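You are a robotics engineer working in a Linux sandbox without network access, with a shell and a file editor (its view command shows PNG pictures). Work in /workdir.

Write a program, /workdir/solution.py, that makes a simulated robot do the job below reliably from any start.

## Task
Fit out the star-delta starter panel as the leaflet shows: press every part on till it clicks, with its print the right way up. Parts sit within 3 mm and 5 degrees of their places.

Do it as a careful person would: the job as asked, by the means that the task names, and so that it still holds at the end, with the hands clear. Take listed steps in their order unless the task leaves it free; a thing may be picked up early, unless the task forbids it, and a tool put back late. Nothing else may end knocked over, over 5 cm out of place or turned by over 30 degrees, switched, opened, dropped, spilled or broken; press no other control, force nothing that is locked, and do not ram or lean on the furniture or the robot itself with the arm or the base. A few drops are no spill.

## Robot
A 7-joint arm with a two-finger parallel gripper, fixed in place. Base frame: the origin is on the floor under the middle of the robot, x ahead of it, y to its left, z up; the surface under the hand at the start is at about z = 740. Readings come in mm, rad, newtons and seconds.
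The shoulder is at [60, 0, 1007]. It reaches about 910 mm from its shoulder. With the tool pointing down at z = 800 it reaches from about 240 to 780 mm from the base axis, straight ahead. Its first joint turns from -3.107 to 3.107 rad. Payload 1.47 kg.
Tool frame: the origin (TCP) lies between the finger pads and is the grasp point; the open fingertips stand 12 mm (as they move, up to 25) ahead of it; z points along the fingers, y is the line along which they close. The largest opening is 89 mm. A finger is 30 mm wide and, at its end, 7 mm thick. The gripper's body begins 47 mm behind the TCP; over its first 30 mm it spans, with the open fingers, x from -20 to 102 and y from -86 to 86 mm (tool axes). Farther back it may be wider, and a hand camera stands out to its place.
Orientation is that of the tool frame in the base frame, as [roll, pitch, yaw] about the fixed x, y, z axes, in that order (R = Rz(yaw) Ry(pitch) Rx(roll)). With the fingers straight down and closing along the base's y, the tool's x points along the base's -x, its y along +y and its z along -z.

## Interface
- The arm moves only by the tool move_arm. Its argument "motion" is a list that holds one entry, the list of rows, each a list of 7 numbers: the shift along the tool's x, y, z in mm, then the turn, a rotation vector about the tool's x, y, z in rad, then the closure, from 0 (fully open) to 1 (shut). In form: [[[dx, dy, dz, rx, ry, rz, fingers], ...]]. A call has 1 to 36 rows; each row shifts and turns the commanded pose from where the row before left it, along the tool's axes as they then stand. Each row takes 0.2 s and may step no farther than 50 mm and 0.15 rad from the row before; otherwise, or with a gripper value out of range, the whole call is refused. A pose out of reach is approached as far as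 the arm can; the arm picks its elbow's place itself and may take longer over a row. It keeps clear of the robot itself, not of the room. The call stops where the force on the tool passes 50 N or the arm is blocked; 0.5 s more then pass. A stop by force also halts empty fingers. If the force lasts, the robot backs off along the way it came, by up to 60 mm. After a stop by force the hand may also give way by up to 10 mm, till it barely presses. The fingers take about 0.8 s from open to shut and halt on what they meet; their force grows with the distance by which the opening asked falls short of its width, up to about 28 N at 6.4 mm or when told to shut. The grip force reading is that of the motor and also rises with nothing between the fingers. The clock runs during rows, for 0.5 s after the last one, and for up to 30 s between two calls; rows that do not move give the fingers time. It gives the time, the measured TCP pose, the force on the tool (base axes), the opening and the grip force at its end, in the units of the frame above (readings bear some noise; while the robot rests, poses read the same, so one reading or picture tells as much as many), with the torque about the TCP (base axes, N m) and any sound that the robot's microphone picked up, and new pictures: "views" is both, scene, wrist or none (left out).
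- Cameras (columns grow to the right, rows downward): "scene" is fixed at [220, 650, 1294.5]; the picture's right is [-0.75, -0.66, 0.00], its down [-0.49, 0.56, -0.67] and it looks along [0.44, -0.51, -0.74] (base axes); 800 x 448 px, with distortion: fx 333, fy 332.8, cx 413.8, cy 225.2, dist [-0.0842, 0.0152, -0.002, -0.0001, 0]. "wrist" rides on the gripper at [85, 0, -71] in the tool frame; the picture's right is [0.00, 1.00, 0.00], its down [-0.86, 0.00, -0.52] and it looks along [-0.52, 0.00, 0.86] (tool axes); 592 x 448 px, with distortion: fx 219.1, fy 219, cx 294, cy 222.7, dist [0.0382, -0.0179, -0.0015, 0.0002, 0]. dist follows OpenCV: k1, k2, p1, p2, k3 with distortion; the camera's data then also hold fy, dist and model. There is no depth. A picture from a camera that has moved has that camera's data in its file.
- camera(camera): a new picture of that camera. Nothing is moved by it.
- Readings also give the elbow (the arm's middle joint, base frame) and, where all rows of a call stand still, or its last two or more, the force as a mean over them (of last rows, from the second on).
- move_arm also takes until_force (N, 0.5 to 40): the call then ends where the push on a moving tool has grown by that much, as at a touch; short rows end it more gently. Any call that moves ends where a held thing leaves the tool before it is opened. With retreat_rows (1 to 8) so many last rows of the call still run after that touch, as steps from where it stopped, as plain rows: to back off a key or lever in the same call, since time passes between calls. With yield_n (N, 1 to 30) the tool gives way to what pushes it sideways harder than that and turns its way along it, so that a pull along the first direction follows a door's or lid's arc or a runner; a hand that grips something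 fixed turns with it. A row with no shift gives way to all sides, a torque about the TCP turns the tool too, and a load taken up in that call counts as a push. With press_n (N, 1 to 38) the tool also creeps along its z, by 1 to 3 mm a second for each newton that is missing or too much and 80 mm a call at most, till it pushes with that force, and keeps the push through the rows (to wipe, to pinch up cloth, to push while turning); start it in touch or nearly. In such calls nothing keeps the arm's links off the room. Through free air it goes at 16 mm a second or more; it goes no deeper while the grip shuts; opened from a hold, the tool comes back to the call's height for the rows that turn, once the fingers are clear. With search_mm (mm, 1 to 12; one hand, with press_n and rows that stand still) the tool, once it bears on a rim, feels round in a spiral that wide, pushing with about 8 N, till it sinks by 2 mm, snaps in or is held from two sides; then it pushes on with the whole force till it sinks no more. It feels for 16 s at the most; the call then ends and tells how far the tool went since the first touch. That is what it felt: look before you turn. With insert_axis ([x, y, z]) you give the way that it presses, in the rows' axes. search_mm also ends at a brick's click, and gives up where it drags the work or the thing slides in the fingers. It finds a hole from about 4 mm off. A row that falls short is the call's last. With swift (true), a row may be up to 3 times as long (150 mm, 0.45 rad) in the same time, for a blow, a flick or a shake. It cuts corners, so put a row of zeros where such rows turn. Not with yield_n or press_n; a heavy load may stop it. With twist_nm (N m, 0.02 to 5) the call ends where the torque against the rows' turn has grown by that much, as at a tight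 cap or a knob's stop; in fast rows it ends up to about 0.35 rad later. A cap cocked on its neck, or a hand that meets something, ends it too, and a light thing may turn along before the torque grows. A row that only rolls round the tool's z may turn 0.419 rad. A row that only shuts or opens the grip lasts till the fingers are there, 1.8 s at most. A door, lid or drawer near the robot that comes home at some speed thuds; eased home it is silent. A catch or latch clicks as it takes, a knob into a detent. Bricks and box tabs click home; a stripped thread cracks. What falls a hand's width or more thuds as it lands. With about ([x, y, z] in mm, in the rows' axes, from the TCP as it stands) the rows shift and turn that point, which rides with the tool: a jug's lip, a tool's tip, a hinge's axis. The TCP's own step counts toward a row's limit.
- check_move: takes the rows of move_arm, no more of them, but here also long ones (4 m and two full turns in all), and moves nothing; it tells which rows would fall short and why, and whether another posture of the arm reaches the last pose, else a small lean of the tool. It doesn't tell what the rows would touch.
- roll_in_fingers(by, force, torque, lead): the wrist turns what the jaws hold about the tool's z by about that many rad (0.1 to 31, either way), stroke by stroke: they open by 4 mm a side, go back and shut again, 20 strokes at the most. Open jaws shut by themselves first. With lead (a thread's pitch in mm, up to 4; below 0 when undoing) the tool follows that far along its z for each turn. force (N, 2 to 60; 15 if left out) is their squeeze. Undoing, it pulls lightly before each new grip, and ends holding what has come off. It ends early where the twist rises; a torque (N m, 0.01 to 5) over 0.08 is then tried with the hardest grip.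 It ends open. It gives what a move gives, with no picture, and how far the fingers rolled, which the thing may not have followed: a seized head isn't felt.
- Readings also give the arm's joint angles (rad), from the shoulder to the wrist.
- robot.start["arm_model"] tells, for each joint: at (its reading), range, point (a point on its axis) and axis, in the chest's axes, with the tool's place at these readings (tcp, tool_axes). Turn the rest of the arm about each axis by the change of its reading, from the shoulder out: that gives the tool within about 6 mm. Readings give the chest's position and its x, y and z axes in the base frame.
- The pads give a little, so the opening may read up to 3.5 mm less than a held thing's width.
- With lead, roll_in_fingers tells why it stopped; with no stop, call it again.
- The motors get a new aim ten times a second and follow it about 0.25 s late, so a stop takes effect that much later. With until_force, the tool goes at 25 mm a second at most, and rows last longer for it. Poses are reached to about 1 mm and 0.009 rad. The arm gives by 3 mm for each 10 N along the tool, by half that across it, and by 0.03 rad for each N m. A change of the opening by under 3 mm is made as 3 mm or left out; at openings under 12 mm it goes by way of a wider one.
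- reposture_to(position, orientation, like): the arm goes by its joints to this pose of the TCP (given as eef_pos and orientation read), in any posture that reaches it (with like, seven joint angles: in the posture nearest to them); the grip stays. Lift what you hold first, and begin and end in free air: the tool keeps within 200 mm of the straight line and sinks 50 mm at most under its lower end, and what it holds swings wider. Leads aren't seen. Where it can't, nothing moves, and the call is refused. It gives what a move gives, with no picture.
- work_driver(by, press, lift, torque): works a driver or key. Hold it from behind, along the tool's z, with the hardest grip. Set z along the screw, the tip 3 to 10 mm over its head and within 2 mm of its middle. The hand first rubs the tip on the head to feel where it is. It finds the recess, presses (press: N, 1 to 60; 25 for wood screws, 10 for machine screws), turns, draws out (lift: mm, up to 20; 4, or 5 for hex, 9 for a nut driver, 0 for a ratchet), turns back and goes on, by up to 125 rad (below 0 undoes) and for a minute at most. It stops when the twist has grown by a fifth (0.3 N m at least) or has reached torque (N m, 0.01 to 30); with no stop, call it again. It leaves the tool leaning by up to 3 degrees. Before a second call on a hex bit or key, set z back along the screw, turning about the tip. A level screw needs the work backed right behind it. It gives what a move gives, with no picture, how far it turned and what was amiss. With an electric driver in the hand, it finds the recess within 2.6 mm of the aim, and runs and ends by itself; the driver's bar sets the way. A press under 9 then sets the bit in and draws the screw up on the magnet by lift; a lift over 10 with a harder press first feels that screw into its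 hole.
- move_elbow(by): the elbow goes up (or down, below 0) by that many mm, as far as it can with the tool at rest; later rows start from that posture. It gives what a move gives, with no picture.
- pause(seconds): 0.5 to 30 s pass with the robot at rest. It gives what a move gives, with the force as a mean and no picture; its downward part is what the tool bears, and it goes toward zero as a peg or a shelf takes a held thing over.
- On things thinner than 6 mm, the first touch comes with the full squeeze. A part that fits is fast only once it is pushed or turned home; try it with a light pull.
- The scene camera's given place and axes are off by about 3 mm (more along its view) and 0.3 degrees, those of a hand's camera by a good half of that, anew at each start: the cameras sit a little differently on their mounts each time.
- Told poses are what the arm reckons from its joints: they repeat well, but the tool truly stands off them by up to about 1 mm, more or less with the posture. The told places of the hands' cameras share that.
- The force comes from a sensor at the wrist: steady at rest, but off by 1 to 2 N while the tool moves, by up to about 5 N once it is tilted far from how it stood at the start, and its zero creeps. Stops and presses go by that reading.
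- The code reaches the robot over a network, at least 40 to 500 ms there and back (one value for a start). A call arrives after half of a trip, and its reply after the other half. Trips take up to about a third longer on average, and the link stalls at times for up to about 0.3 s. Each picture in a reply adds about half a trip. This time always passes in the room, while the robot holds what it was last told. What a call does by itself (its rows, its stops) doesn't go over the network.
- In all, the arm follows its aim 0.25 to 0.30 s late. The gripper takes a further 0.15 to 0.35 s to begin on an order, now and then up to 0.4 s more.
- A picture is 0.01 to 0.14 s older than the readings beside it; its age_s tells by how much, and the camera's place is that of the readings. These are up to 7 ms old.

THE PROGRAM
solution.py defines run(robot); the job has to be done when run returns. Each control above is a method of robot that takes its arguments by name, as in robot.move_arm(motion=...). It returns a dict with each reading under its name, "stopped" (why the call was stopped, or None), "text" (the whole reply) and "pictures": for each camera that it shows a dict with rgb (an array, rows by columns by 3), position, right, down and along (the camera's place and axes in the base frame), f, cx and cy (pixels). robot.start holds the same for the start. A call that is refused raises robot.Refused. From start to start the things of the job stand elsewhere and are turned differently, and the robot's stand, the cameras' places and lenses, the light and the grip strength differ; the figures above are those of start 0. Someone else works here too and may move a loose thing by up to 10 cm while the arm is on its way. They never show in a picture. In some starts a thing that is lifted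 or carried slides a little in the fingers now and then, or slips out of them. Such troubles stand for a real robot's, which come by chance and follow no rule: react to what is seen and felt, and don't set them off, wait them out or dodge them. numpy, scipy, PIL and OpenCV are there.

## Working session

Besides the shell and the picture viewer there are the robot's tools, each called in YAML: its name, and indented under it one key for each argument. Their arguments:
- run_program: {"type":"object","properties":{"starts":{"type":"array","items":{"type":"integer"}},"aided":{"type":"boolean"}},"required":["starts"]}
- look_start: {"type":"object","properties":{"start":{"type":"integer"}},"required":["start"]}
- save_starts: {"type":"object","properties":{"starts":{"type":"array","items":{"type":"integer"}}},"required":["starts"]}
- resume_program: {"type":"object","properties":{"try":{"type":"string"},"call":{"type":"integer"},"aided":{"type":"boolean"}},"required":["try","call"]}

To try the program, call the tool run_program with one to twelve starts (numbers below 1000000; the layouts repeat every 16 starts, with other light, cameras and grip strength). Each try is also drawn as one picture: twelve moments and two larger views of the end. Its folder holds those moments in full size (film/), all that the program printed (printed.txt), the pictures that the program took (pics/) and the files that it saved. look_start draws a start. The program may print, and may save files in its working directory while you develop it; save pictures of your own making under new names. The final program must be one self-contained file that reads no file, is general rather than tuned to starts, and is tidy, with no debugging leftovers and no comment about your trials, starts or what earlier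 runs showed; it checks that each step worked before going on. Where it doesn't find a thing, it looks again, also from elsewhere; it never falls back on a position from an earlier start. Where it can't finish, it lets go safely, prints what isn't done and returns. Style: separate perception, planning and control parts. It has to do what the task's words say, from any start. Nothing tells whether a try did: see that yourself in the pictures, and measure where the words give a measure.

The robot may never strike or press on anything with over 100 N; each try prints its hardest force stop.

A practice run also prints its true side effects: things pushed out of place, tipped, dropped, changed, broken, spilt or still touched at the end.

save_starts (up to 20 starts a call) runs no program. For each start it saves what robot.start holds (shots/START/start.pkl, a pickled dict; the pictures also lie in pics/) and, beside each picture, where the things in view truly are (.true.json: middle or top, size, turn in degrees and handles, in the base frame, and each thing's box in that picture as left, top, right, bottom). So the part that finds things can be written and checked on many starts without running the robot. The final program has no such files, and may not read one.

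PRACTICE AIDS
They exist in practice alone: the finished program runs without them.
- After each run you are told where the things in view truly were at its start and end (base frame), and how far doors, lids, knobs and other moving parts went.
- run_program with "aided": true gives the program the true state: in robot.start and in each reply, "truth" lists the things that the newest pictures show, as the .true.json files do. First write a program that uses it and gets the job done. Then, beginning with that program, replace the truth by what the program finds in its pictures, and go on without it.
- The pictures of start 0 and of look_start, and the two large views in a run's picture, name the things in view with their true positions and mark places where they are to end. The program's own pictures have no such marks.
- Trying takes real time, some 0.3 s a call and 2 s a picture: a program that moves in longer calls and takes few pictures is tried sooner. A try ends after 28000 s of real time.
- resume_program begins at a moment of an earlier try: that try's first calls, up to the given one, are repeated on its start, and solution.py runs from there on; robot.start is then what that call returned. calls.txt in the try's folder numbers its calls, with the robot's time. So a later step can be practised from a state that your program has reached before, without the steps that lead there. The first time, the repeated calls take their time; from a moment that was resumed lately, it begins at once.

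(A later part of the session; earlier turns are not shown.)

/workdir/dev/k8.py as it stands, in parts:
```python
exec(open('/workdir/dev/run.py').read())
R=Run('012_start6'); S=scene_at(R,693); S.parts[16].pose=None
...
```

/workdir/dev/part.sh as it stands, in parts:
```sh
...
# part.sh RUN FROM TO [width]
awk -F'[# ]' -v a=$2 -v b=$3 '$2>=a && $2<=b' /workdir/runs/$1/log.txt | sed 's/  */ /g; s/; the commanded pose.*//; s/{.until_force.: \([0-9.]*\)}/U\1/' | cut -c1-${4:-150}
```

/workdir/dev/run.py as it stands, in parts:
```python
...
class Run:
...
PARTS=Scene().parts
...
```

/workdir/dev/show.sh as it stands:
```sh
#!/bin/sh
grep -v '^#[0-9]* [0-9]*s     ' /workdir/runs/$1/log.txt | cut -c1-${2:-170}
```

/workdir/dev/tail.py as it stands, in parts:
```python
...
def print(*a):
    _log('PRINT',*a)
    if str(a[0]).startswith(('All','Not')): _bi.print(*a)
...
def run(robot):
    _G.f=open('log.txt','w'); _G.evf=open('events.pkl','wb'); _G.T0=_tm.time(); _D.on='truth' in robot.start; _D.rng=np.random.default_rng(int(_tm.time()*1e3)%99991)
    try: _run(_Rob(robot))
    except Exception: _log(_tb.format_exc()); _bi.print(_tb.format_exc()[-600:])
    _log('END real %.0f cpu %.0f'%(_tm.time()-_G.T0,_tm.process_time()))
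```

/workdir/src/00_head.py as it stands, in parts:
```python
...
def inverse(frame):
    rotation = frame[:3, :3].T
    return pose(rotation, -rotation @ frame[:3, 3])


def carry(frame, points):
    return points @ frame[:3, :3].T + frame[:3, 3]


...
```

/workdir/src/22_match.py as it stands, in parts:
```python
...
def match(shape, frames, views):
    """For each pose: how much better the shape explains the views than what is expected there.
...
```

run_program:
  starts: [2,4,14,15,7,13]
  aided: true

```text
start 2: the program ran to its end; ended at 3506 s after 1063 calls; force stops 0; side effects: panel yellow on the floor; panel blue is still touched; picture: runs/013_start2/film.png
truly, at the start (base frame, mm): end stop middle [583.0, 144.0, 746.0], turned 39.0 degrees; terminal block middle [262.0, -415.0, 748.0], turned 23.0 degrees; terminal block middle [472.0, -246.0, 748.0], turned -7.0 degrees; terminal block middle [290.0, 241.0, 748.0], turned -69.0 degrees; terminal block middle [582.0, 1.0, 748.0], turned 5.0 degrees; end stop middle [617.0, -240.0, 746.0], turned -111.0 degrees; timer base middle [650.0, 515.0, 754.0], turned -65.0 degrees; control breaker middle [387.0, 329.0, 778.0], turned -81.0 degrees; three-pole breaker middle [505.0, 297.0, 767.0], turned -75.0 degrees; relay base middle [721.0, -292.0, 754.0], turned 24.0 degrees; overload relay middle [494.0, -373.0, 762.0], turned -101.0 degrees; small contactor middle [341.0, -167.0, 762.0], turned -119.0 degrees; small contactor middle [419.0, 480.0, 762.0], turned 16.0 degrees; main contactor middle [279.0, 347.0, 767.0], turned -103.0 degrees; auxiliary block middle [260.0, 150.0, 756.0], turned -75.0 degrees; plug-in timer middle [725.0, 346.0, 760.0], turned -6.0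 degrees
truly, at the end (base frame, mm): end stop middle [477.0, 12.0, 769.0], turned 91.0 degrees; terminal block middle [191.0, -35.0, 54.0], turned 156.0 degrees; terminal block middle [477.0, -46.0, 775.0], turned 90.0 degrees; terminal block middle [180.0, 123.0, 749.0], turned 57.0 degrees; end stop middle [477.0, -84.0, 769.0], turned 90.0 degrees; timer base middle [650.0, 515.0, 754.0], turned -65.0 degrees; control breaker middle [387.0, 329.0, 778.0], turned -81.0 degrees; three-pole breaker middle [505.0, 297.0, 767.0], turned -75.0 degrees; relay base middle [721.0, -292.0, 754.0], turned 24.0 degrees; overload relay middle [494.0, -373.0, 762.0], turned -101.0 degrees; small contactor middle [341.0, -167.0, 762.0], turned -119.0 degrees; small contactor middle [419.0, 480.0, 762.0], turned 16.0 degrees; main contactor middle [279.0, 347.0, 767.0], turned -103.0 degrees; auxiliary block middle [260.0, 150.0, 756.0], turned -75.0 degrees; plug-in timer middle [725.0, 346.0, 760.0], turned -6.0 degrees; plug-in relay middle [264.0, -280.0, 751.0], turned 25.0 degrees
Not done: the yellow terminal block is not mounted; the green terminal block is not mounted; the blue terminal block is not mounted; the three-pole breaker is not mounted; the control breaker is not mounted; the timer base is not mounted; the main contactor is not mounted; the delta contactor is not mounted; the star contactor is not mounted; the overload relay is not mounted; the relay base is not mounted; the plug-in relay is not mounted; the plug-in timer is not mounted; the auxiliary block is not mounted.

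start 4: the program ran to its end; ended at 5028 s after 2230 calls; force stops 0; side effects: panel timer on the floor; panel delta was dropped, not set down; panel main was dropped, not set down; panel timer was dropped, not set down; picture: runs/013_start4/film.png
truly, at the start (base frame, mm): end stop middle [575.0, 27.0, 746.0], turned -126.0 degrees; terminal block middle [248.0, -412.0, 748.0], turned 9.0 degrees; terminal block middle [340.0, -739.0, 748.0], turned 156.0 degrees; terminal block middle [333.0, 200.0, 748.0], turned -97.0 degrees; terminal block middle [306.0, -613.0, 748.0], turned 23.0 degrees; end stop middle [231.0, -266.0, 746.0], turned 154.0 degrees; timer base middle [434.0, 225.0, 754.0], turned 178.0 degrees; control breaker middle [421.0, 102.0, 778.0], turned -84.0 degrees; three-pole breaker middle [473.0, -6.0, 767.0], turned 166.0 degrees; relay base middle [461.0, -552.0, 754.0], turned 158.0 degrees; overload relay middle [590.0, -656.0, 762.0], turned 28.0 degrees; small contactor middle [363.0, -488.0, 762.0], turned -74.0 degrees; small contactor middle [550.0, 123.0, 780.0], turned -106.0 degrees; main contactor middle [731.0, 68.0, 767.0], turned 170.0 degrees; auxiliary block middle [340.0, -27.0, 756.0], turned -54.0 degrees; plug-in timer middle [633.0, 249.0, 760.0], turned 165.0 degrees
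truly, at the end (base frame, mm): end stop middle [477.0, -288.0, 769.0], turned 90.0 degrees; terminal block middle [477.0, -306.0, 775.0], turned 90.0 degrees; terminal block middle [477.0, -326.0, 775.0], turned -90.0 degrees; terminal block middle [477.0, -346.0, 775.0], turned 90.0 degrees; terminal block middle [477.0, -366.0, 775.0], turned 90.0 degrees; end stop middle [477.0, -384.0, 769.0], turned -91.0 degrees; timer base middle [477.0, -238.0, 762.0], turned -90.0 degrees; control breaker middle [477.0, -189.0, 786.0], turned -90.0 degrees; three-pole breaker middle [477.0, -137.0, 786.0], turned -90.0 degrees; relay base middle [353.0, -380.0, 762.0], turned -90.0 degrees; overload relay middle [353.0, -321.0, 782.0], turned -90.0 degrees; small contactor middle [353.0, -199.0, 788.0], turned -90.0 degrees; small contactor middle [353.0, -260.0, 788.0], turned -90.0 degrees; main contactor middle [353.0, -132.0, 791.0], turned -90.0 degrees; auxiliary block middle [353.0, -132.0, 844.0], turned -90.0 degrees; plug-in timer middle [-634.0, -331.0, 24.0], turned 124.0 degrees
Not done: the plug-in relay is not mounted; the plug-in timer is not mounted.

start 14: the program ran to its end; ended at 1776 s after 654 calls; force stops 0; side effects: panel stop on the floor; picture: runs/013_start14/film.png
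truly, at the start (base frame, mm): end stop middle [316.0, 407.0, 746.0], turned 50.0 degrees; terminal block middle [522.0, -49.0, 748.0], turned -109.0 degrees; terminal block middle [745.0, 55.0, 748.0], turned 113.0 degrees; terminal block middle [105.0, 417.0, 748.0], turned -110.0 degrees; terminal block middle [913.0, 166.0, 748.0], turned 45.0 degrees; end stop middle [598.0, -111.0, 746.0], turned -19.0 degrees; timer base middle [362.0, 604.0, 754.0], turned 61.0 degrees; control breaker middle [210.0, 402.0, 778.0], turned -19.0 degrees; three-pole breaker middle [373.0, 474.0, 767.0], turned 27.0 degrees; relay base middle [551.0, 41.0, 754.0], turned 167.0 degrees; overload relay middle [838.0, -42.0, 762.0], turned 137.0 degrees; small contactor middle [671.0, -34.0, 762.0], turned -92.0 degrees; small contactor middle [296.0, 710.0, 762.0], turned 168.0 degrees; main contactor middle [124.0, 555.0, 767.0], turned -74.0 degrees; auxiliary block middle [253.0, 251.0, 756.0], turned 113.0 degrees; plug-in timer middle [28.0, 477.0, 760.0], turned -68.0 degrees
truly, at the end (base frame, mm): terminal block middle [554.0, 262.0, 775.0], turned -45.0 degrees; terminal block middle [568.0, 248.0, 775.0], turned 135.0 degrees; terminal block middle [582.0, 234.0, 775.0], turned 135.0 degrees; terminal block middle [596.0, 220.0, 775.0], turned 135.0 degrees; end stop middle [541.0, 275.0, 769.0], turned -45.0 degrees; timer base middle [362.0, 604.0, 754.0], turned 61.0 degrees; control breaker middle [210.0, 402.0, 778.0], turned -19.0 degrees; three-pole breaker middle [373.0, 474.0, 767.0], turned 27.0 degrees; relay base middle [551.0, 41.0, 754.0], turned 167.0 degrees; overload relay middle [838.0, -42.0, 762.0], turned 137.0 degrees; small contactor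 middle [671.0, -34.0, 762.0], turned -92.0 degrees; small contactor middle [296.0, 710.0, 762.0], turned 168.0 degrees; main contactor middle [130.0, 639.0, 767.0], turned -77.0 degrees; auxiliary block middle [253.0, 251.0, 756.0], turned 113.0 degrees; plug-in timer middle [28.0, 477.0, 760.0], turned -68.0 degrees; plug-in relay middle [729.0, 156.0, 751.0], turned -157.0 degrees
Not done: the right end stop is not mounted; the three-pole breaker is not mounted; the control breaker is not mounted; the timer base is not mounted; the main contactor is not mounted; the delta contactor is not mounted; the star contactor is not mounted; the overload relay is not mounted; the relay base is not mounted; the plug-in relay is not mounted; the plug-in timer is not mounted; the auxiliary block is not mounted.

start 15: the program ran to its end; ended at 1924 s after 884 calls; force stops 1, the hardest at 61 N; side effects: none; picture: runs/013_start15/film.png
truly, at the start (base frame, mm): end stop middle [293.0, 322.0, 761.0], turned -50.0 degrees; terminal block middle [297.0, -192.0, 748.0], turned -12.0 degrees; terminal block middle [331.0, -96.0, 748.0], turned 35.0 degrees; terminal block middle [294.0, 451.0, 748.0], turned -103.0 degrees; terminal block middle [215.0, -35.0, 748.0], turned 80.0 degrees; end stop middle [687.0, -93.0, 746.0], turned -16.0 degrees; timer base middle [414.0, 445.0, 754.0], turned -103.0 degrees; control breaker middle [388.0, 505.0, 778.0], turned -80.0 degrees; three-pole breaker middle [529.0, 440.0, 767.0], turned -19.0 degrees; relay base middle [699.0, -189.0, 754.0], turned 101.0 degrees; overload relay middle [574.0, -348.0, 762.0], turned -179.0 degrees; small contactor middle [443.0, -223.0, 762.0], turned 1.0 degrees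; small contactor middle [244.0, 613.0, 762.0], turned 1.0 degrees; main contactor middle [415.0, 354.0, 767.0], turned 93.0 degrees; auxiliary block middle [409.0, 641.0, 756.0], turned 29.0 degrees; plug-in timer middle [508.0, 546.0, 760.0], turned -15.0 degrees
truly, at the end (base frame, mm): end stop middle [477.0, 16.0, 769.0], turned 90.0 degrees; terminal block middle [477.0, 94.0, 775.0], turned 90.0 degrees; terminal block middle [477.0, 74.0, 775.0], turned -90.0 degrees; terminal block middle [477.0, 54.0, 775.0], turned 90.0 degrees; terminal block middle [477.0, 34.0, 775.0], turned -90.0 degrees; end stop middle [714.0, -19.0, 748.0], turned -56.0 degrees; timer base middle [414.0, 445.0, 754.0], turned -103.0 degrees; control breaker middle [388.0, 505.0, 778.0], turned -80.0 degrees; three-pole breaker middle [529.0, 440.0, 767.0], turned -19.0 degrees; relay base middle [580.0, -132.0, 754.0], turned -45.0 degrees; overload relay middle [574.0, -348.0, 762.0], turned -179.0 degrees; small contactor middle [443.0, -223.0, 762.0], turned 1.0 degrees; small contactor middle [244.0, 613.0, 762.0], turned 1.0 degrees; main contactor middle [415.0, 354.0, 767.0], turned 93.0 degrees; auxiliary block middle [409.0, 641.0, 756.0], turned 29.0 degrees; plug-in timer middle [508.0, 546.0, 760.0], turned -15.0 degrees
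Not done: the left end stop is not mounted; the three-pole breaker is not mounted; the control breaker is not mounted; the timer base is not mounted; the main contactor is not mounted; the delta contactor is not mounted; the star contactor is not mounted; the overload relay is not mounted; the relay base is not mounted; the plug-in relay is not mounted; the plug-in timer is not mounted; the auxiliary block is not mounted.

start 7: the program ran to its end; ended at 1932 s after 695 calls; force stops 0; side effects: panel red on the floor; picture: runs/013_start7/film.png
truly, at the start (base frame, mm): end stop middle [266.0, 350.0, 746.0], turned 100.0 degrees; terminal block middle [285.0, -92.0, 748.0], turned -128.0 degrees; terminal block middle [520.0, -387.0, 748.0], turned -162.0 degrees; terminal block middle [338.0, 578.0, 748.0], turned -132.0 degrees; terminal block middle [742.0, -288.0, 748.0], turned 1.0 degrees; end stop middle [533.0, -161.0, 746.0], turned -168.0 degrees; timer base middle [385.0, 338.0, 754.0], turned -173.0 degrees; control breaker middle [435.0, 416.0, 778.0], turned -63.0 degrees; three-pole breaker middle [635.0, 597.0, 767.0], turned 160.0 degrees; relay base middle [633.0, -218.0, 754.0], turned 90.0 degrees; overload relay middle [446.0, -192.0, 762.0], turned -164.0 degrees; small contactor middle [343.0, -325.0, 762.0], turned 149.0 degrees; small contactor middle [324.0, 452.0, 762.0], turned 89.0 degrees; main contactor middle [294.0, 218.0, 767.0], turned 71.0 degrees; auxiliary block middle [484.0, 580.0, 756.0], turned 104.0 degrees; plug-in timer middle [601.0, 336.0, 760.0], turned 111.0 degrees
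truly, at the end (base frame, mm): terminal block middle [527.0, 44.0, 775.0], turned -90.0 degrees; terminal block middle [527.0, 24.0, 775.0], turned -90.0 degrees; terminal block middle [527.0, -16.0, 775.0], turned 90.0 degrees; end stop middle [527.0, 62.0, 769.0], turned 90.0 degrees; timer base middle [385.0, 338.0, 754.0], turned -172.0 degrees; control breaker middle [435.0, 416.0, 778.0], turned -63.0 degrees; three-pole breaker middle [635.0, 597.0, 767.0], turned 160.0 degrees; relay base middle [633.0, -218.0, 754.0], turned 90.0 degrees; overload relay middle [446.0, -192.0, 762.0], turned -164.0 degrees; small contactor middle [343.0, -325.0, 762.0], turned 149.0 degrees; small contactor middle [324.0, 452.0, 762.0], turned 89.0 degrees; main contactor middle [294.0, 218.0, 767.0], turned 78.0 degrees; auxiliary block middle [484.0, 580.0, 756.0], turned 104.0 degrees; plug-in timer middle [601.0, 336.0, 760.0], turned 111.0 degrees; plug-in relay middle [598.0, -288.0, 751.0], turned -99.0 degrees; leaflet middle [793.0, 19.0, 873.0], turned -91.0 degrees
Not done: the red terminal block is not mounted; the three-pole breaker is not mounted; the control breaker is not mounted; the timer base is not mounted; the main contactor is not mounted; the delta contactor is not mounted; the star contactor is not mounted; the overload relay is not mounted; the relay base is not mounted; the plug-in relay is not mounted; the plug-in timer is not mounted; the auxiliary block is not mounted.

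start 13: the program ran to its end; ended at 2820 s after 1090 calls; force stops 0; side effects: panel star is still touched; picture: runs/013_start13/film.png
truly, at the start (base frame, mm): end stop middle [461.0, 382.0, 746.0], turned -180.0 degrees; terminal block middle [293.0, -362.0, 748.0], turned -60.0 degrees; terminal block middle [273.0, -239.0, 748.0], turned 151.0 degrees; terminal block middle [382.0, 305.0, 748.0], turned 4.0 degrees; terminal block middle [251.0, -109.0, 748.0], turned 93.0 degrees; end stop middle [574.0, -260.0, 746.0], turned -133.0 degrees; timer base middle [255.0, 527.0, 754.0], turned -68.0 degrees; control breaker middle [315.0, 396.0, 778.0], turned -79.0 degrees; three-pole breaker middle [484.0, 283.0, 767.0], turned 157.0 degrees; relay base middle [604.0, -372.0, 754.0], turned 96.0 degrees; overload relay middle [423.0, -199.0, 762.0], turned -32.0 degrees; small contactor middle [436.0, -391.0, 762.0], turned 171.0 degrees; small contactor middle [663.0, 375.0, 762.0], turned -85.0 degrees; main contactor middle [440.0, 487.0, 767.0], turned 63.0 degrees; auxiliary block middle [308.0, 276.0, 756.0], turned -148.0 degrees; plug-in timer middle [338.0, 525.0, 760.0], turned 92.0 degrees
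truly, at the end (base frame, mm): end stop middle [477.0, -84.0, 769.0], turned 90.0 degrees; terminal block middle [477.0, -6.0, 775.0], turned -90.0 degrees; terminal block middle [477.0, -26.0, 775.0], turned 90.0 degrees; terminal block middle [477.0, -46.0, 775.0], turned -90.0 degrees; terminal block middle [477.0, -66.0, 775.0], turned -90.0 degrees; end stop middle [477.0, 12.0, 769.0], turned 90.0 degrees; timer base middle [477.0, 62.0, 762.0], turned -90.0 degrees; control breaker middle [477.0, 111.0, 786.0], turned -90.0 degrees; three-pole breaker middle [477.0, 163.0, 786.0], turned -90.0 degrees; relay base middle [353.0, -80.0, 762.0], turned -90.0 degrees; overload relay middle [353.0, -21.0, 782.0], turned -90.0 degrees; small contactor middle [193.0, -4.0, 770.0], turned -90.0 degrees; small contactor middle [353.0, 101.0, 788.0], turned -90.0 degrees; main contactor middle [353.0, 167.0, 791.0], turned -90.0 degrees; auxiliary block middle [308.0, 276.0, 756.0], turned -148.0 degrees; plug-in timer middle [338.0, 525.0, 760.0], turned 92.0 degrees
Not done: the star contactor is not mounted; the plug-in relay is not mounted; the plug-in timer is not mounted; the auxiliary block is not mounted.
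```

```bash
cd /workdir; for s in 2 14 7; do echo "=== $s"; sh dev/show.sh 013_start$s 150 | grep -E "DROP|PRINT|FALLEN|FORGET|INSEAT|PRESSED|AFRESH|END|Trace|Error" | awk '!(/FALLEN/ && $0 ~ / 0\.[0-5][0-9] /)' | head -42; done
```

```text
=== 2
#58 165s DROP yellow terminal block [-10. -25. 164.] [20. 28.  0.]
#61 171s FORGET yellow terminal block
#62 172s PRINT A step is given up: the yellow terminal block slipped out.
#66 187s FALLEN yellow terminal block -0.08 [366. 356. 767.] [-0. -0. -1.] panel [-306.  -48.   27.] 4
#142 420s FALLEN yellow terminal block -0.03 [560. 126. 767.] [ 0. -0. -1.] panel [-77. 146.  27.] 4
#196 603s PRINT A step is given up: the fingers missed the green terminal block.
#197 605s FORGET green terminal block
#197 605s PRINT A step is given up: a part is no longer where it was.
#203 625s FALLEN green terminal block 1.11 [ 536. -172.  748.] [ 1. -0.  0.] panel [222. 122.   8.] 4
#221 684s DROP green terminal block [ -1. -28. 163.] [-0. 12.  0.]
#224 691s FORGET green terminal block
#225 692s PRINT A step is given up: the green terminal block slipped out.
#317 985s FALLEN yellow terminal block -0.04 [248. 390. 769.] [-0.    0.91 -0.41] panel [-341. -166.   30.] 4
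#401 1233s PRESSED red terminal block True touch 2.1 8:1.9 14:1.8 21:0.9 off [0.1 0.2 0.9] [-0.2 -0.1  0.1]
#422 1294s DROP blue terminal block [ 20. -82. 164.] [28. 35.  0.]
#425 1300s FORGET blue terminal block
#426 1301s PRINT A step is given up: the blue terminal block slipped out.
#461 1408s FALLEN blue terminal block -0.10 [486. 319. 830.] [ 0.1   0.99 -0.12] panel [-270.   71.   90.] 4
#461 1408s FALLEN yellow terminal block -0.35 [410. -31. 730.] [-0.1   0.99  0.11] panel [ 80.  -4. -10.] 4
#507 1582s FALLEN yellow terminal block -0.28 [ 636. -343.  748.] [-1.  0.  0.] panel [392. 222.   8.] 4
#549 1723s FALLEN green terminal block -0.22 [612. 109. 748.] [ 1. -0.  0.] panel [-60. 197.   8.] 4
#596 1874s PRESSED left end stop True touch 5.8 8:5.3 S10:2.5 N 14:2.4 21:2.3 28:1.2 off [1.1 0.1 1.2] [ 0.1  0.3 -0.7]
#629 1968s DROP right end stop [-66. -37. 150.] [-7. -3.  0.]
#632 1974s FORGET right end stop
#633 1975s PRINT A step is given up: the right end stop slipped out.
#639 1993s FALLEN blue terminal block -0.02 [273. 353. 829.] [-0.63  0.76  0.19] panel [-304. -141.   89.] 4
#639 1993s FALLEN green terminal block -0.02 [273. 353. 829.] [-0.63  0.76  0.19] panel [-304. -141.   89.] 4
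#668 2080s PRESSED right end stop True touch 3.7 8:1.9 14:1.8 21:1.7 28:0.8 off [-0.7 -0.7  0.8] [ 0.4  0.  -0.2]
#703 2192s FALLEN green terminal block -0.02 [566. 254. 815.] [-0.53  0.83  0.15] panel [-205.  151.   75.] 4
#743 2329s FALLEN yellow terminal block -0.13 [457. 333. 769.] [ 0.    0.91 -0.41] panel [-284.   43.   30.] 4
#747 2349s FALLEN blue terminal block -0.29 [413. -79. 732.] [0.15 0.88 0.45] panel [128.  -1.  -8.] 4
#747 2349s FALLEN green terminal block -0.21 [411.  29. 735.] [-0.01 -0.32  0.95] panel [20. -3. -5.] 4
#747 2349s FALLEN yellow terminal block -0.18 [417. -97. 713.] [-0.47  0.88 -0.  ] panel [146.   3. -27.] 4
#757 2396s FALLEN blue terminal block -0.01 [412. 133. 738.] [0.09 0.78 0.62] panel [-84.  -2.  -2.] 4
#757 2396s FALLEN green terminal block -0.01 [407. 142. 725.] [-0.45  0.89 -0.02] panel [-93.  -7. -15.] 4
#757 2396s FALLEN yellow terminal block -0.32 [399. -90. 748.] [-1. -0. -0.] panel [139. -15.   8.] 4
#791 2508s FALLEN green terminal block -0.07 [420. 184. 806.] [-0.25  0.85  0.47] panel [-134.    6.   66.] 4
#830 2646s FALLEN green terminal block -0.13 [ 317. -200.  767.] [-0. -0. -1.] panel [249. -97.  27.] 4
#880 2842s FALLEN blue terminal block -0.06 [ 460. -349.  819.] [-0.44  0.74  0.51] panel [398.  46.  79.] 4
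#880 2842s FALLEN green terminal block -0.06 [ 460. -349.  819.] [-0.44  0.74  0.51] panel [398.  46.  79.] 4
#880 2842s FALLEN yellow terminal block -0.06 [ 460. -349.  819.] [-0.44  0.74  0.51] panel [398.  46.  79.] 4
#912 2934s FALLEN blue terminal block -0.19 [414. 176. 728.] [-0.18  0.98 -0.01] panel [-126.   -0.  -12.] 4
=== 14
#51 149s DROP yellow terminal block low [0. 0. 0.]
#54 154s FORGET yellow terminal block
#55 156s PRINT A step is given up: the yellow terminal block slipped out.
#59 169s FALLEN yellow terminal block 0.90 [553. 263. 776.] [-0.   -0.01  1.  ] panel [56. 61. 36.] 4
#63 183s INSEAT 0
#69 193s PRESSED yellow terminal block True touch 0.5 8:0.4 14:0.4 21:0.3 28:-0.6 off [-0.6 -0.2 -0.6] [-0.1  0.3 -0.4]
#77 211s FORGET green terminal block
#78 212s PRINT A step is given up: the green terminal block slipped out.
#82 226s FALLEN green terminal block 1.18 [744.  79. 748.] [1. 0. 0.] panel [321.  66.   8.] 4
#122 324s PRESSED green terminal block True touch 1.8 8:1.6 14:1.6 21:1.4 N 28:0.6 off [-0.2 -0.3  0.6] [-0.   0.1  0.1]
#146 376s FORGET red terminal block
#147 378s PRINT A step is given up: the red terminal block slipped out.
#151 392s FALLEN red terminal block 1.20 [264. 523. 748.] [-1. -0.  0.] panel [-332.   41.    8.] 4
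#169 451s DROP red terminal block [ 42. -58. 164.] [-9.  9.  0.]
#172 457s FORGET red terminal block
#173 458s PRINT A step is given up: the red terminal block slipped out.
#216 577s PRESSED red terminal block True touch 1.8 8:1.7 14:1.6 21:1.5 28:0.5 off [ 0.  -0.2  0.5] [0.2 0.  0.1]
#236 628s DROP blue terminal block [ 23.   9. 163.] [-1. -2.  0.]
#239 634s FORGET blue terminal block
#240 635s PRINT A step is given up: the blue terminal block slipped out.
#244 649s FALLEN blue terminal block 1.10 [501. 268. 784.] [-0.   -0.82  0.58] panel [16. 28. 44.] 4
#272 719s PRESSED blue terminal block True touch 1.8 8:1.7 14:1.5 21:0.4 off [-0.3 -0.4  0.5] [0.  0.2 0.2]
#298 784s DROP left end stop low [0. 0. 0.]
#302 791s FORGET left end stop
#302 791s PRINT A step is given up: the left end stop slipped out.
#308 807s FALLEN left end stop 0.95 [541. 294. 766.] [ 1.  -0.  -0.1] panel [25. 74. 26.] 4
#319 836s FORGET left end stop
#320 837s PRINT A step is given up: the left end stop slipped out.
#326 855s FALLEN left end stop 1.04 [604. 327. 749.] [-0.99 -0.06 -0.1 ] panel [ 47. 142.   9.] 4
#364 950s PRESSED left end stop True touch 1.7 8:1.5 14:1.3 21:0.3 off [0.3 0.1 0.3] [ 0.  -0.4 -0.2]
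#394 1022s FORGET main contactor
#394 1022s PRINT A step is given up: a part is no longer where it was.
#400 1040s FALLEN main contactor 1.13 [130. 640. 767.] [-1.  0. -0.] panel [-510.   29.   27.] 4
#408 1065s DROP right end stop [ -1. -38. 150.] [3. 0. 0.]
#411 1070s FORGET right end stop
#412 1071s PRINT A step is given up: the right end stop slipped out.
#442 1160s FALLEN left end stop -0.02 [517. 230. 764.] [ 0.   -0.94 -0.34] panel [54. 12. 24.] 4
#654 1776s PRINT Not done: the right end stop is not mounted; the three-pole breaker is not mounted; the control breaker is not mounted; the timer bas
#654 1776s END real 1489 cpu 130
=== 7
#46 130s DROP yellow terminal block [-104.   47.  163.] [26. 41.  0.]
#49 136s FORGET yellow terminal block
#50 137s PRINT A step is given up: the yellow terminal block slipped out.
#54 151s FALLEN yellow terminal block 1.10 [365. 282. 750.] [-0.99 -0.12 -0.03] panel [-182. -101.   10.] 4
#108 280s PRESSED yellow terminal block True touch 2.2 8:2.0 14:1.9 21:0.8 off [-0.5 -0.1  0.8] [ 0.2 -0.1  0.1]
#137 347s PRESSED green terminal block True touch 1.5 8:1.3 14:1.4 21:1.2 28:0.3 off [-0.1 -0.1  0.3] [0.1 0.2 0.2]
#176 446s DROP red terminal block [ 79. -75. 164.] [18. -6.  0.]
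#179 452s FORGET red terminal block
#180 452s PRINT A step is given up: the red terminal block slipped out.
#216 553s FALLEN red terminal block -0.07 [475. 401. 818.] [ 0.84 -0.09 -0.54] panel [-302.    8.   78.] 4
#220 570s FALLEN red terminal block -0.32 [235. 245. 748.] [1. 0. 0.] panel [-145. -231.    8.] 4
#256 678s FALLEN red terminal block -0.34 [459. 239. 715.] [-0.1   0.72  0.69] panel [-140.   -7.  -25.] 4
#294 791s FALLEN red terminal block -0.15 [232. 251. 767.] [ 0. -0. -1.] panel [-151. -234.   27.] 4
#300 811s FALLEN red terminal block -0.15 [451. 244. 769.] [-0.    0.91 -0.41] panel [-145.  -16.   29.] 4
#325 882s DROP blue terminal block [ 94.  70. 163.] [ 1. 16.  0.]
#328 888s FORGET blue terminal block
#329 889s PRINT A step is given up: the blue terminal block slipped out.
#333 904s FALLEN blue terminal block 1.00 [678.  84. 769.] [ 0. -1.  0.] panel [ 15. 212.  29.] 4
#351 958s FORGET blue terminal block
#352 959s PRINT A step is given up: the blue terminal block slipped out.
#360 983s FALLEN blue terminal block 1.20 [ 622. -104.  767.] [ 0. -0.  1.] panel [203. 156.  27.] 4
#374 1024s PRESSED blue terminal block True touch 1.7 8:1.6 14:1.5 21:0.6 off [ 0.7 -0.4  0.6] [ 0.1 -0.2 -0.2]
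#384 1049s PRINT A step is given up: the fingers missed the left end stop.
#385 1050s FORGET left end stop
#385 1050s PRINT A step is given up: a part is no longer where it was.
#389 1066s FALLEN left end stop 1.16 [314. 331. 746.] [1. 0. 0.] panel [-231. -152.    6.] 4
#419 1152s DROP left end stop [ 78.  59. 150.] [ 5. 16.  0.]
#422 1158s FORGET left end stop
#423 1159s PRINT A step is given up: the left end stop slipped out.
#429 1176s FALLEN left end stop 0.83 [680.  54. 771.] [-0.  -0.6  0.8] panel [ 45. 214.  31.] 4
#437 1203s FORGET left end stop
#438 1204s PRINT A step is given up: the left end stop slipped out.
#438 1204s AFRESH
#462 1261s FORGET right end stop
#462 1261s FORGET three-pole breaker
#462 1261s FORGET control breaker
#462 1261s FORGET timer base
#462 1261s FORGET main contactor
#462 1261s FORGET delta contactor
#462 1261s FORGET star contactor
#462 1261s FORGET overload relay
#462 1261s FORGET relay base
```

View /workdir/runs/013_start2/film.png

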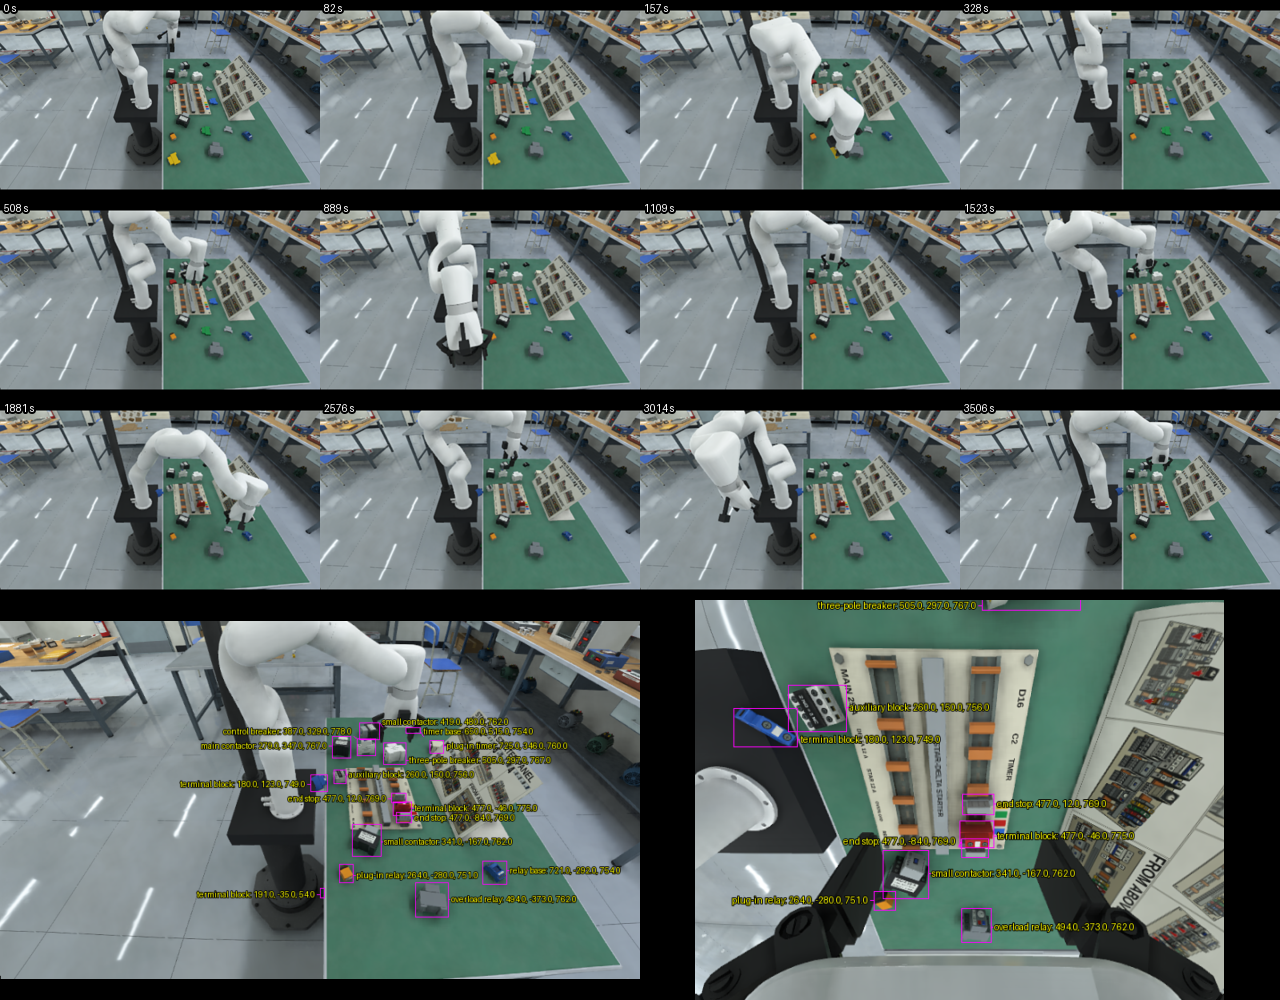

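```bash
cd /workdir && for s in 4 13 15; do echo "=== $s"; sh dev/show.sh 013_start$s 150 | grep -E "DROP|PRINT|FALLEN|INSEAT|AFRESH|END|Trace|Error" | awk '!(/FALLEN/ && $0 ~ / -?0\.[0-5][0-9] /)' | sed 's/PRINT A step is given up: //' | head -75; done
```

```text
=== 4
#37 99s the fingers missed the yellow terminal block.
#38 106s a part is no longer where it was.
#42 121s FALLEN yellow terminal block 1.18 [ 240. -361.  748.] [ 1. -0.  0.] panel [ 111. -174.    8.] 4
#62 174s DROP yellow terminal block [-25.  52. 164.] [-11. -34.   0.]
#66 180s the yellow terminal block slipped out.
#184 450s DROP red terminal block [ 73.  64. 163.] [15. 10.  0.]
#188 457s the red terminal block slipped out.
#341 808s DROP right end stop [-103.  104.  150.] [-44. -23.   0.]
#345 814s the right end stop slipped out.
#441 1040s DROP timer base [-104.  -10.  180.] [ 1. 25.  0.]
#444 1045s the timer base slipped out.
#527 1258s DROP main contactor [  97. -101.  213.] [19. 43.  0.]
#530 1265s the main contactor slipped out.
#589 1414s DROP delta contactor low [0. 0. 0.]
#593 1421s the delta contactor slipped out.
#599 1436s FALLEN delta contactor 0.96 [ 351. -199.  788.] [-0.01 -0.    1.  ] panel [-51. -62.  48.] 4
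#607 1459s INSEAT 0
#621 1487s DROP star contactor [ 38. -86. 213.] [32. 13.  0.]
#624 1492s the star contactor slipped out.
#628 1505s FALLEN delta contactor 0.95 [ 212. -218.  762.] [ 1. -0.  0.] panel [ -32. -202.   22.] 4
#719 1716s DROP relay base [ 78. -20. 181.] [-1.  3.  0.]
#722 1721s the relay base slipped out.
#726 1734s FALLEN relay base 0.99 [ 431. -335.  799.] [ 0.75 -0.66 -0.01] panel [84. 17. 59.] 4
#779 1851s the fingers missed the plug-in relay.
#814 1932s something lies on the seat of the plug-in relay.
#832 1970s something lies on the seat of the plug-in relay.
#850 2008s something lies on the seat of the plug-in relay.
#857 2024s AFRESH
#894 2103s something lies on the seat of the plug-in relay.
#912 2141s something lies on the seat of the plug-in relay.
#930 2179s something lies on the seat of the plug-in relay.
#948 2218s something lies on the seat of the plug-in relay.
#955 2232s AFRESH
#994 2314s something lies on the seat of the plug-in relay.
#1012 2352s something lies on the seat of the plug-in relay.
#1030 2391s something lies on the seat of the plug-in relay.
#1048 2431s something lies on the seat of the plug-in relay.
#1055 2448s AFRESH
#1088 2519s something lies on the seat of the plug-in relay.
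#1106 2558s something lies on the seat of the plug-in relay.
#1124 2596s something lies on the seat of the plug-in relay.
#1142 2633s something lies on the seat of the plug-in relay.
#1149 2648s AFRESH
#1182 2719s something lies on the seat of the plug-in relay.
#1200 2756s something lies on the seat of the plug-in relay.
#1238 2851s DROP plug-in timer [ 63. -95. 186.] [-7.  8.  0.]
#1241 2856s the plug-in timer slipped out.
#1525 3466s something lies on the seat of the plug-in relay.
#1543 3504s something lies on the seat of the plug-in relay.
#1561 3543s something lies on the seat of the plug-in relay.
#1579 3584s something lies on the seat of the plug-in relay.
#1586 3600s AFRESH
#1625 3696s something lies on the seat of the plug-in relay.
#1647 3757s something lies on the seat of the plug-in relay.
#1669 3817s something lies on the seat of the plug-in relay.
#1691 3880s something lies on the seat of the plug-in relay.
#1698 3896s AFRESH
#1730 3965s something lies on the seat of the plug-in relay.
#1748 4002s something lies on the seat of the plug-in relay.
#1766 4043s something lies on the seat of the plug-in relay.
#1784 4081s something lies on the seat of the plug-in relay.
#1791 4096s AFRESH
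#1832 4194s something lies on the seat of the plug-in relay.
#1856 4260s something lies on the seat of the plug-in relay.
#1878 4321s something lies on the seat of the plug-in relay.
#1902 4386s something lies on the seat of the plug-in relay.
#1909 4402s AFRESH
#1940 4470s something lies on the seat of the plug-in relay.
#1958 4507s something lies on the seat of the plug-in relay.
#1976 4544s something lies on the seat of the plug-in relay.
#2230 5028s PRINT Not done: the plug-in relay is not mounted; the plug-in timer is not mounted.
#2230 5028s END real 4053 cpu 273
=== 13
#61 161s the yellow terminal block slipped out.
#67 178s FALLEN yellow terminal block 1.13 [ 345. -449.  767.] [-0.  0.  1.] panel [500. -71.  27.] 4
#88 229s the fingers missed the green terminal block.
#89 230s a part is no longer where it was.
#95 250s FALLEN green terminal block 1.19 [ 325. -196.  748.] [-1. -0. -0.] panel [247. -91.   8.] 4
#129 340s DROP green terminal block low [0. 0. 0.]
#193 482s DROP red terminal block [ -8.  38. 163.] [-23.   5.   0.]
#197 488s the red terminal block slipped out.
#311 779s DROP left end stop [-147.   37.  150.] [21. -4.  0.]
#315 785s the left end stop slipped out.
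#319 799s FALLEN left end stop 0.99 [469. 115. 766.] [ 1.  0. -0.] panel [-65.  52.  26.] 4
#330 829s the left end stop slipped out.
#336 845s FALLEN left end stop 1.05 [ 524. -285.  746.] [-1. -0. -0.] panel [335. 108.   6.] 4
#391 985s the fingers missed the right end stop.
#392 992s a part is no longer where it was.
#398 1011s FALLEN left end stop 1.00 [540. 381. 746.] [-1.  0.  0.] panel [-331.  124.    6.] 4
#435 1107s DROP right end stop [140. -40. 150.] [ 0. -4.  0.]
#439 1113s the right end stop slipped out.
#548 1355s DROP timer base [-140.   62.  180.] [0. 0. 0.]
#551 1361s the timer base slipped out.
#555 1376s FALLEN timer base 1.05 [512. 311. 760.] [-1.  0. -0.] panel [-261.   95.   20.] 4
#605 1492s the main contactor slipped out.
#611 1508s FALLEN main contactor 1.17 [446. 490. 767.] [ 1. -0.  0.] panel [-440.   29.   27.] 4
#636 1567s the main contactor slipped out.
#640 1579s FALLEN main contactor 1.06 [492. 379. 783.] [-0.  0.  1.] panel [-329.   76.   43.] 4
#668 1644s the delta contactor slipped out.
#674 1660s FALLEN delta contactor 1.17 [547. 398. 762.] [-1. -0.  0.] panel [-348.  130.   22.] 4
#697 1730s DROP delta contactor [-41. -53. 213.] [-6.  7.  0.]
#700 1735s the delta contactor slipped out.
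#738 1842s INSEAT 0
#766 1902s DROP star contactor [ 95. -21. 214.] [-30. -26.   0.]
#769 1908s the star contactor slipped out.
#1090 2820s PRINT Not done: the star contactor is not mounted; the plug-in relay is not mounted; the plug-in timer is not mounted; the auxiliary block
#1090 2820s END real 2504 cpu 216
=== 15
#103 248s DROP green terminal block [-85. -48. 164.] [31. 19.  0.]
#107 254s the green terminal block slipped out.
#111 267s FALLEN left end stop 1.11 [286. 355. 746.] [ 1. -0.  0.] panel [-204. -129.    6.] 4
#111 267s FALLEN green terminal block 1.14 [261. 252. 748.] [-1. -0.  0.] panel [-101. -154.    8.] 4
#111 267s FALLEN left end stop 1.11 [286. 355. 746.] [ 1. -0.  0.] panel [-204. -129.    6.] 4
#177 423s the red terminal block slipped out.
#183 439s FALLEN red terminal block 1.22 [319. 506. 769.] [-0. -1. -0.] panel [-355.  -96.   29.] 4
#216 528s DROP red terminal block [140. -40. 164.] [ -8. -43.   0.]
#220 534s the red terminal block slipped out.
#226 551s FALLEN red terminal block 1.21 [245.  43. 748.] [-1.  0. -0.] panel [ 108. -171.    8.] 4
#267 642s a part is no longer where it was.
#271 658s FALLEN blue terminal block 1.07 [214. -36. 748.] [-1.  0.  0.] panel [ 187. -202.    8.] 4
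#323 782s the left end stop slipped out.
#329 799s FALLEN left end stop 1.03 [715. -17. 746.] [-1. -0.  0.] panel [168. 300.   6.] 4
#399 934s something is under the relay base.
#584 1315s DROP right end stop [130.  67. 150.] [-17.  -8.   0.]
#588 1321s the right end stop slipped out.
#883 1924s PRINT Not done: the left end stop is not mounted; the three-pole breaker is not mounted; the control breaker is not mounted; the timer base
#883 1924s END real 1719 cpu 127
```

```bash
cd /workdir && cat > dev/m1.py <<'EOF'
exec(open('/workdir/dev/run.py').read())
import re
for name in sys.argv[1:]:
    R=Run(name); L=open(R.d+'/log.txt').read().split('\n'); P=inverse(R.panel)
    for i,l in enumerate(L):
        m=re.match(r'#(\d+).*given up: the (.*) slipped out',l)
        if not m: continue
        n=int(m[1]); who=m[2]; k=[p.name for p in PARTS].index(who)
        j=max(a for a in range(i) if ' TAKE ' in L[a]); drop=any(' DROP ' in x for x in L[j:i])
        g=[a for a in range(j,i) if ' GRIP ' in L[a]]; ng=int(L[g[0]].split()[0][1:])
        st=[c for c in range(ng,n+1) if c in R.L and 'left the tool' in str(R.L[c][2].get('stopped'))]
        c=st[0] if st else n-1; r=R.L[c][2]; pos=np.array(r['eef_pos'])
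        f=[e for e in R.ev if e[1] in('find','review') and e[0]>n and e[2][k][0] is not None]
        end=carry(f[0][2][k][0],PARTS[k].shape.middle) if f else None
        print(name[2:],n,'DROP' if drop else 'slip',who[:12],'| dt %.0f'%(r['time_s']-R.L[ng][2]['time_s']),'h %.0f'%(pos[2]-740),'at',pos[:2].round(),'P' if (np.abs(carry(P,pos)[:2])<(175,135)).all() else '-','->',None if end is None else (end.round(),'d %.0f'%np.linalg.norm((end-pos)[:2]),'found+%d'%(f[0][0]-n)))
EOF
python dev/m1.py 012_start{6,7,10,11,13} 013_start{2,4,7,13,14,15} 2>&1 | sed 's/array//; s/  */ /g' | sort -k3,3 -s | cut -c1-130
```

```text
3_start2 62 DROP yellow termi | dt 16 h 164 at [410. 88.] P -> None
3_start2 225 DROP green termin | dt 11 h 164 at [388. 63.] P -> None
3_start2 426 DROP blue termina | dt 15 h 163 at [361. 65.] P -> None
3_start2 633 DROP right end st | dt 12 h 150 at [372. 113.] P -> (([548., 63., 750.]), 'd 183', 'found+6')
3_start4 66 DROP yellow termi | dt 12 h 164 at [ 456. -260.] P -> (([ 304., -298., 759.]), 'd 157', 'found+4')
3_start4 188 DROP red terminal | dt 15 h 164 at [ 494. -314.] P -> (([ 543., -240., 752.]), 'd 88', 'found+6')
3_start4 345 DROP right end st | dt 12 h 150 at [ 474. -171.] P -> (([ 543., -238., 750.]), 'd 96', 'found+4')
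3_start4 444 DROP timer base | dt 9 h 180 at [ 404. -122.] P -> (([ 302., -110., 767.]), 'd 103', 'found+4')
3_start4 530 DROP main contact | dt 16 h 214 at [ 334. -306.] P -> (([ 334., -325., 797.]), 'd 19', 'found+4')
3_start4 593 DROP delta contac | dt 16 h 132 at [ 353. -198.] P -> (([ 351., -199., 788.]), 'd 2', 'found+6')
3_start4 624 DROP star contact | dt 9 h 213 at [ 361. -276.] P -> (([ 212., -218., 762.]), 'd 160', 'found+4')
3_start4 722 DROP relay base | dt 9 h 182 at [ 394. -326.] P -> (([ 431., -335., 799.]), 'd 38', 'found+4')
3_start4 1241 DROP plug-in time | dt 11 h 188 at [ 311. -305.] P -> (([ 785., -192., 774.]), 'd 487', 'found+62')
3_start7 50 DROP yellow termi | dt 14 h 164 at [538. 244.] P -> (([365., 282., 750.]), 'd 177', 'found+4')
3_start7 180 DROP red terminal | dt 11 h 164 at [408. 14.] P -> None
3_start7 329 DROP blue termina | dt 10 h 164 at [535. 21.] P -> (([678., 84., 769.]), 'd 156', 'found+4')
3_start7 423 DROP left end sto | dt 11 h 151 at [529. 39.] P -> (([680., 54., 771.]), 'd 152', 'found+6')
3_start7 526 DROP right end st | dt 10 h 151 at [484. 67.] P -> (([625., 55., 746.]), 'd 142', 'found+4')
3_start13 197 DROP red terminal | dt 13 h 163 at [431. 63.] P -> (([555., 182., 762.]), 'd 172', 'found+6')
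3_start13 315 DROP left end sto | dt 14 h 152 at [472. 193.] P -> (([469., 115., 766.]), 'd 78', 'found+4')
3_start13 439 DROP right end st | dt 12 h 150 at [375. -94.] P -> (([364., -67., 765.]), 'd 29', 'found+6')
3_start13 551 DROP timer base | dt 9 h 181 at [477. 190.] P -> (([512., 311., 760.]), 'd 126', 'found+4')
3_start13 700 DROP delta contac | dt 10 h 214 at [356. 100.] P -> (([354., 101., 789.]), 'd 2', 'found+34')
3_start13 769 DROP star contact | dt 9 h 214 at [364. -71.] P -> None
3_start14 55 DROP yellow termi | dt 18 h 89 at [554. 262.] P -> (([553., 263., 776.]), 'd 1', 'found+4')
3_start14 173 DROP red terminal | dt 14 h 163 at [450. 198.] P -> (([435., 246., 773.]), 'd 51', 'found+4')
3_start14 240 DROP blue termina | dt 14 h 164 at [492. 247.] P -> (([501., 268., 784.]), 'd 23', 'found+4')
3_start14 302 DROP left end sto | dt 17 h 180 at [535. 281.] P -> (([541., 294., 766.]), 'd 14', 'found+6')
3_start14 412 DROP right end st | dt 10 h 150 at [446. 233.] P -> None
3_start15 107 DROP green termin | dt 13 h 164 at [400. 256.] P -> (([261., 252., 748.]), 'd 139', 'found+4')
3_start15 220 DROP red terminal | dt 12 h 164 at [368. -33.] - -> (([245., 43., 748.]), 'd 144', 'found+6')
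3_start15 588 DROP right end st | dt 15 h 150 at [466. 13.] P -> (([316., 42., 760.]), 'd 154', 'found+6')
2_start6 382 slip delta contac | dt 8 h 162 at [ 468. -310.] - -> (([ 653., -291., 780.]), 'd 186', 'found+5')
2_start6 474 slip star contact | dt 4 h 221 at [472. 96.] P -> (([547., 262., 780.]), 'd 182', 'found+5')
2_start6 486 slip star contact | dt 2 h 133 at [548. 259.] - -> (([546., 266., 780.]), 'd 8', 'found+3')
2_start6 693 slip auxiliary bl | dt 7 h 174 at [354. 117.] P -> (([302., 341., 760.]), 'd 230', 'found+3')
2_start7 65 slip green termin | dt 2 h 114 at [ 521. -387.] - -> (([ 522., -392., 748.]), 'd 5', 'found+5')
2_start7 410 slip main contact | dt 5 h 172 at [404. 218.] P -> (([440., 193., 778.]), 'd 44', 'found+79')
2_start7 816 slip delta contac | dt 121 h 166 at [392. 329.] - -> (([332., 251., 762.]), 'd 98', 'found+3')
2_start7 861 slip delta contac | dt 2 h 107 at [324. 456.] - -> (([324., 448., 762.]), 'd 8', 'found+3')
2_start7 897 slip delta contac | dt 2 h 107 at [329. 401.] - -> (([330., 405., 762.]), 'd 4', 'found+3')
2_start10 114 slip red terminal | dt 8 h 151 at [298. 608.] - -> (([425., 603., 748.]), 'd 127', 'found+3')
2_start10 130 slip red terminal | dt 12 h 110 at [521. 438.] - -> (([531., 461., 767.]), 'd 25', 'found+3')
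2_start10 260 slip right end st | dt 12 h 158 at [622. 141.] - -> (([627., 163., 746.]), 'd 22', 'found+3')
2_start10 272 slip right end st | dt 9 h 118 at [668. 90.] - -> (([734., 108., 746.]), 'd 69', 'found+5')
2_start10 445 slip star contact | dt 7 h 170 at [202. 492.] - -> (([150., 430., 762.]), 'd 81', 'found+3')
2_start10 457 slip star contact | dt 9 h 130 at [225. 416.] - -> (([222., 404., 780.]), 'd 12', 'found+5')
2_start11 140 slip blue termina | dt 2 h 115 at [520. -16.] - -> (([513., -25., 748.]), 'd 12', 'found+5')
2_start11 391 slip delta contac | dt 3 h 114 at [761. 137.] - -> (([763., 132., 762.]), 'd 5', 'found+3')
2_start13 177 slip three-pole b | dt 2 h 117 at [488. 282.] - -> (([485., 284., 767.]), 'd 3', 'found+3')
2_start13 229 slip left end sto | dt 3 h 140 at [489. 53.] P -> (([547., 112., 746.]), 'd 83', 'found+5')
2_start13 273 slip left end sto | dt 5 h 137 at [507. 121.] P -> (([ 576., -259., 746.]), 'd 386', 'found+24')
2_start13 499 slip delta contac | dt 9 h 174 at [354. 103.] P -> (([387., 131., 779.]), 'd 43', 'found+7')
3_start7 352 slip blue termina | dt 2 h 143 at [ 629. -118.] - -> (([ 622., -104., 767.]), 'd 16', 'found+8')
3_start7 438 slip left end sto | dt 6 h 128 at [649. 60.] - -> (([ 534., -160., 746.]), 'd 249', 'found+24')
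3_start13 61 slip yellow termi | dt 2 h 145 at [ 343. -449.] - -> (([ 345., -449., 767.]), 'd 2', 'found+6')
3_start13 330 slip left end sto | dt 11 h 40 at [ 523. -277.] - -> (([ 524., -285., 746.]), 'd 8', 'found+6')
3_start13 605 slip main contact | dt 2 h 126 at [443. 489.] - -> (([446., 490., 767.]), 'd 3', 'found+6')
3_start13 636 slip main contact | dt 2 h 165 at [444. 374.] - -> (([492., 379., 783.]), 'd 49', 'found+4')
3_start13 668 slip delta contac | dt 5 h 141 at [491. 376.] - -> (([547., 398., 762.]), 'd 60', 'found+6')
3_start14 78 slip green termin | dt 2 h 110 at [742. 63.] - -> (([744., 79., 748.]), 'd 16', 'found+4')
3_start14 147 slip red terminal | dt 2 h 114 at [260. 532.] - -> (([264., 523., 748.]), 'd 10', 'found+4')
3_start14 320 slip left end sto | dt 14 h 128 at [540. 450.] - -> (([604., 327., 749.]), 'd 139', 'found+6')
3_start15 177 slip red terminal | dt 2 h 144 at [308. 447.] - -> (([319., 506., 769.]), 'd 60', 'found+6')
3_start15 323 slip left end sto | dt 6 h 144 at [657. -60.] - -> (([715., -17., 746.]), 'd 73', 'found+6')
```

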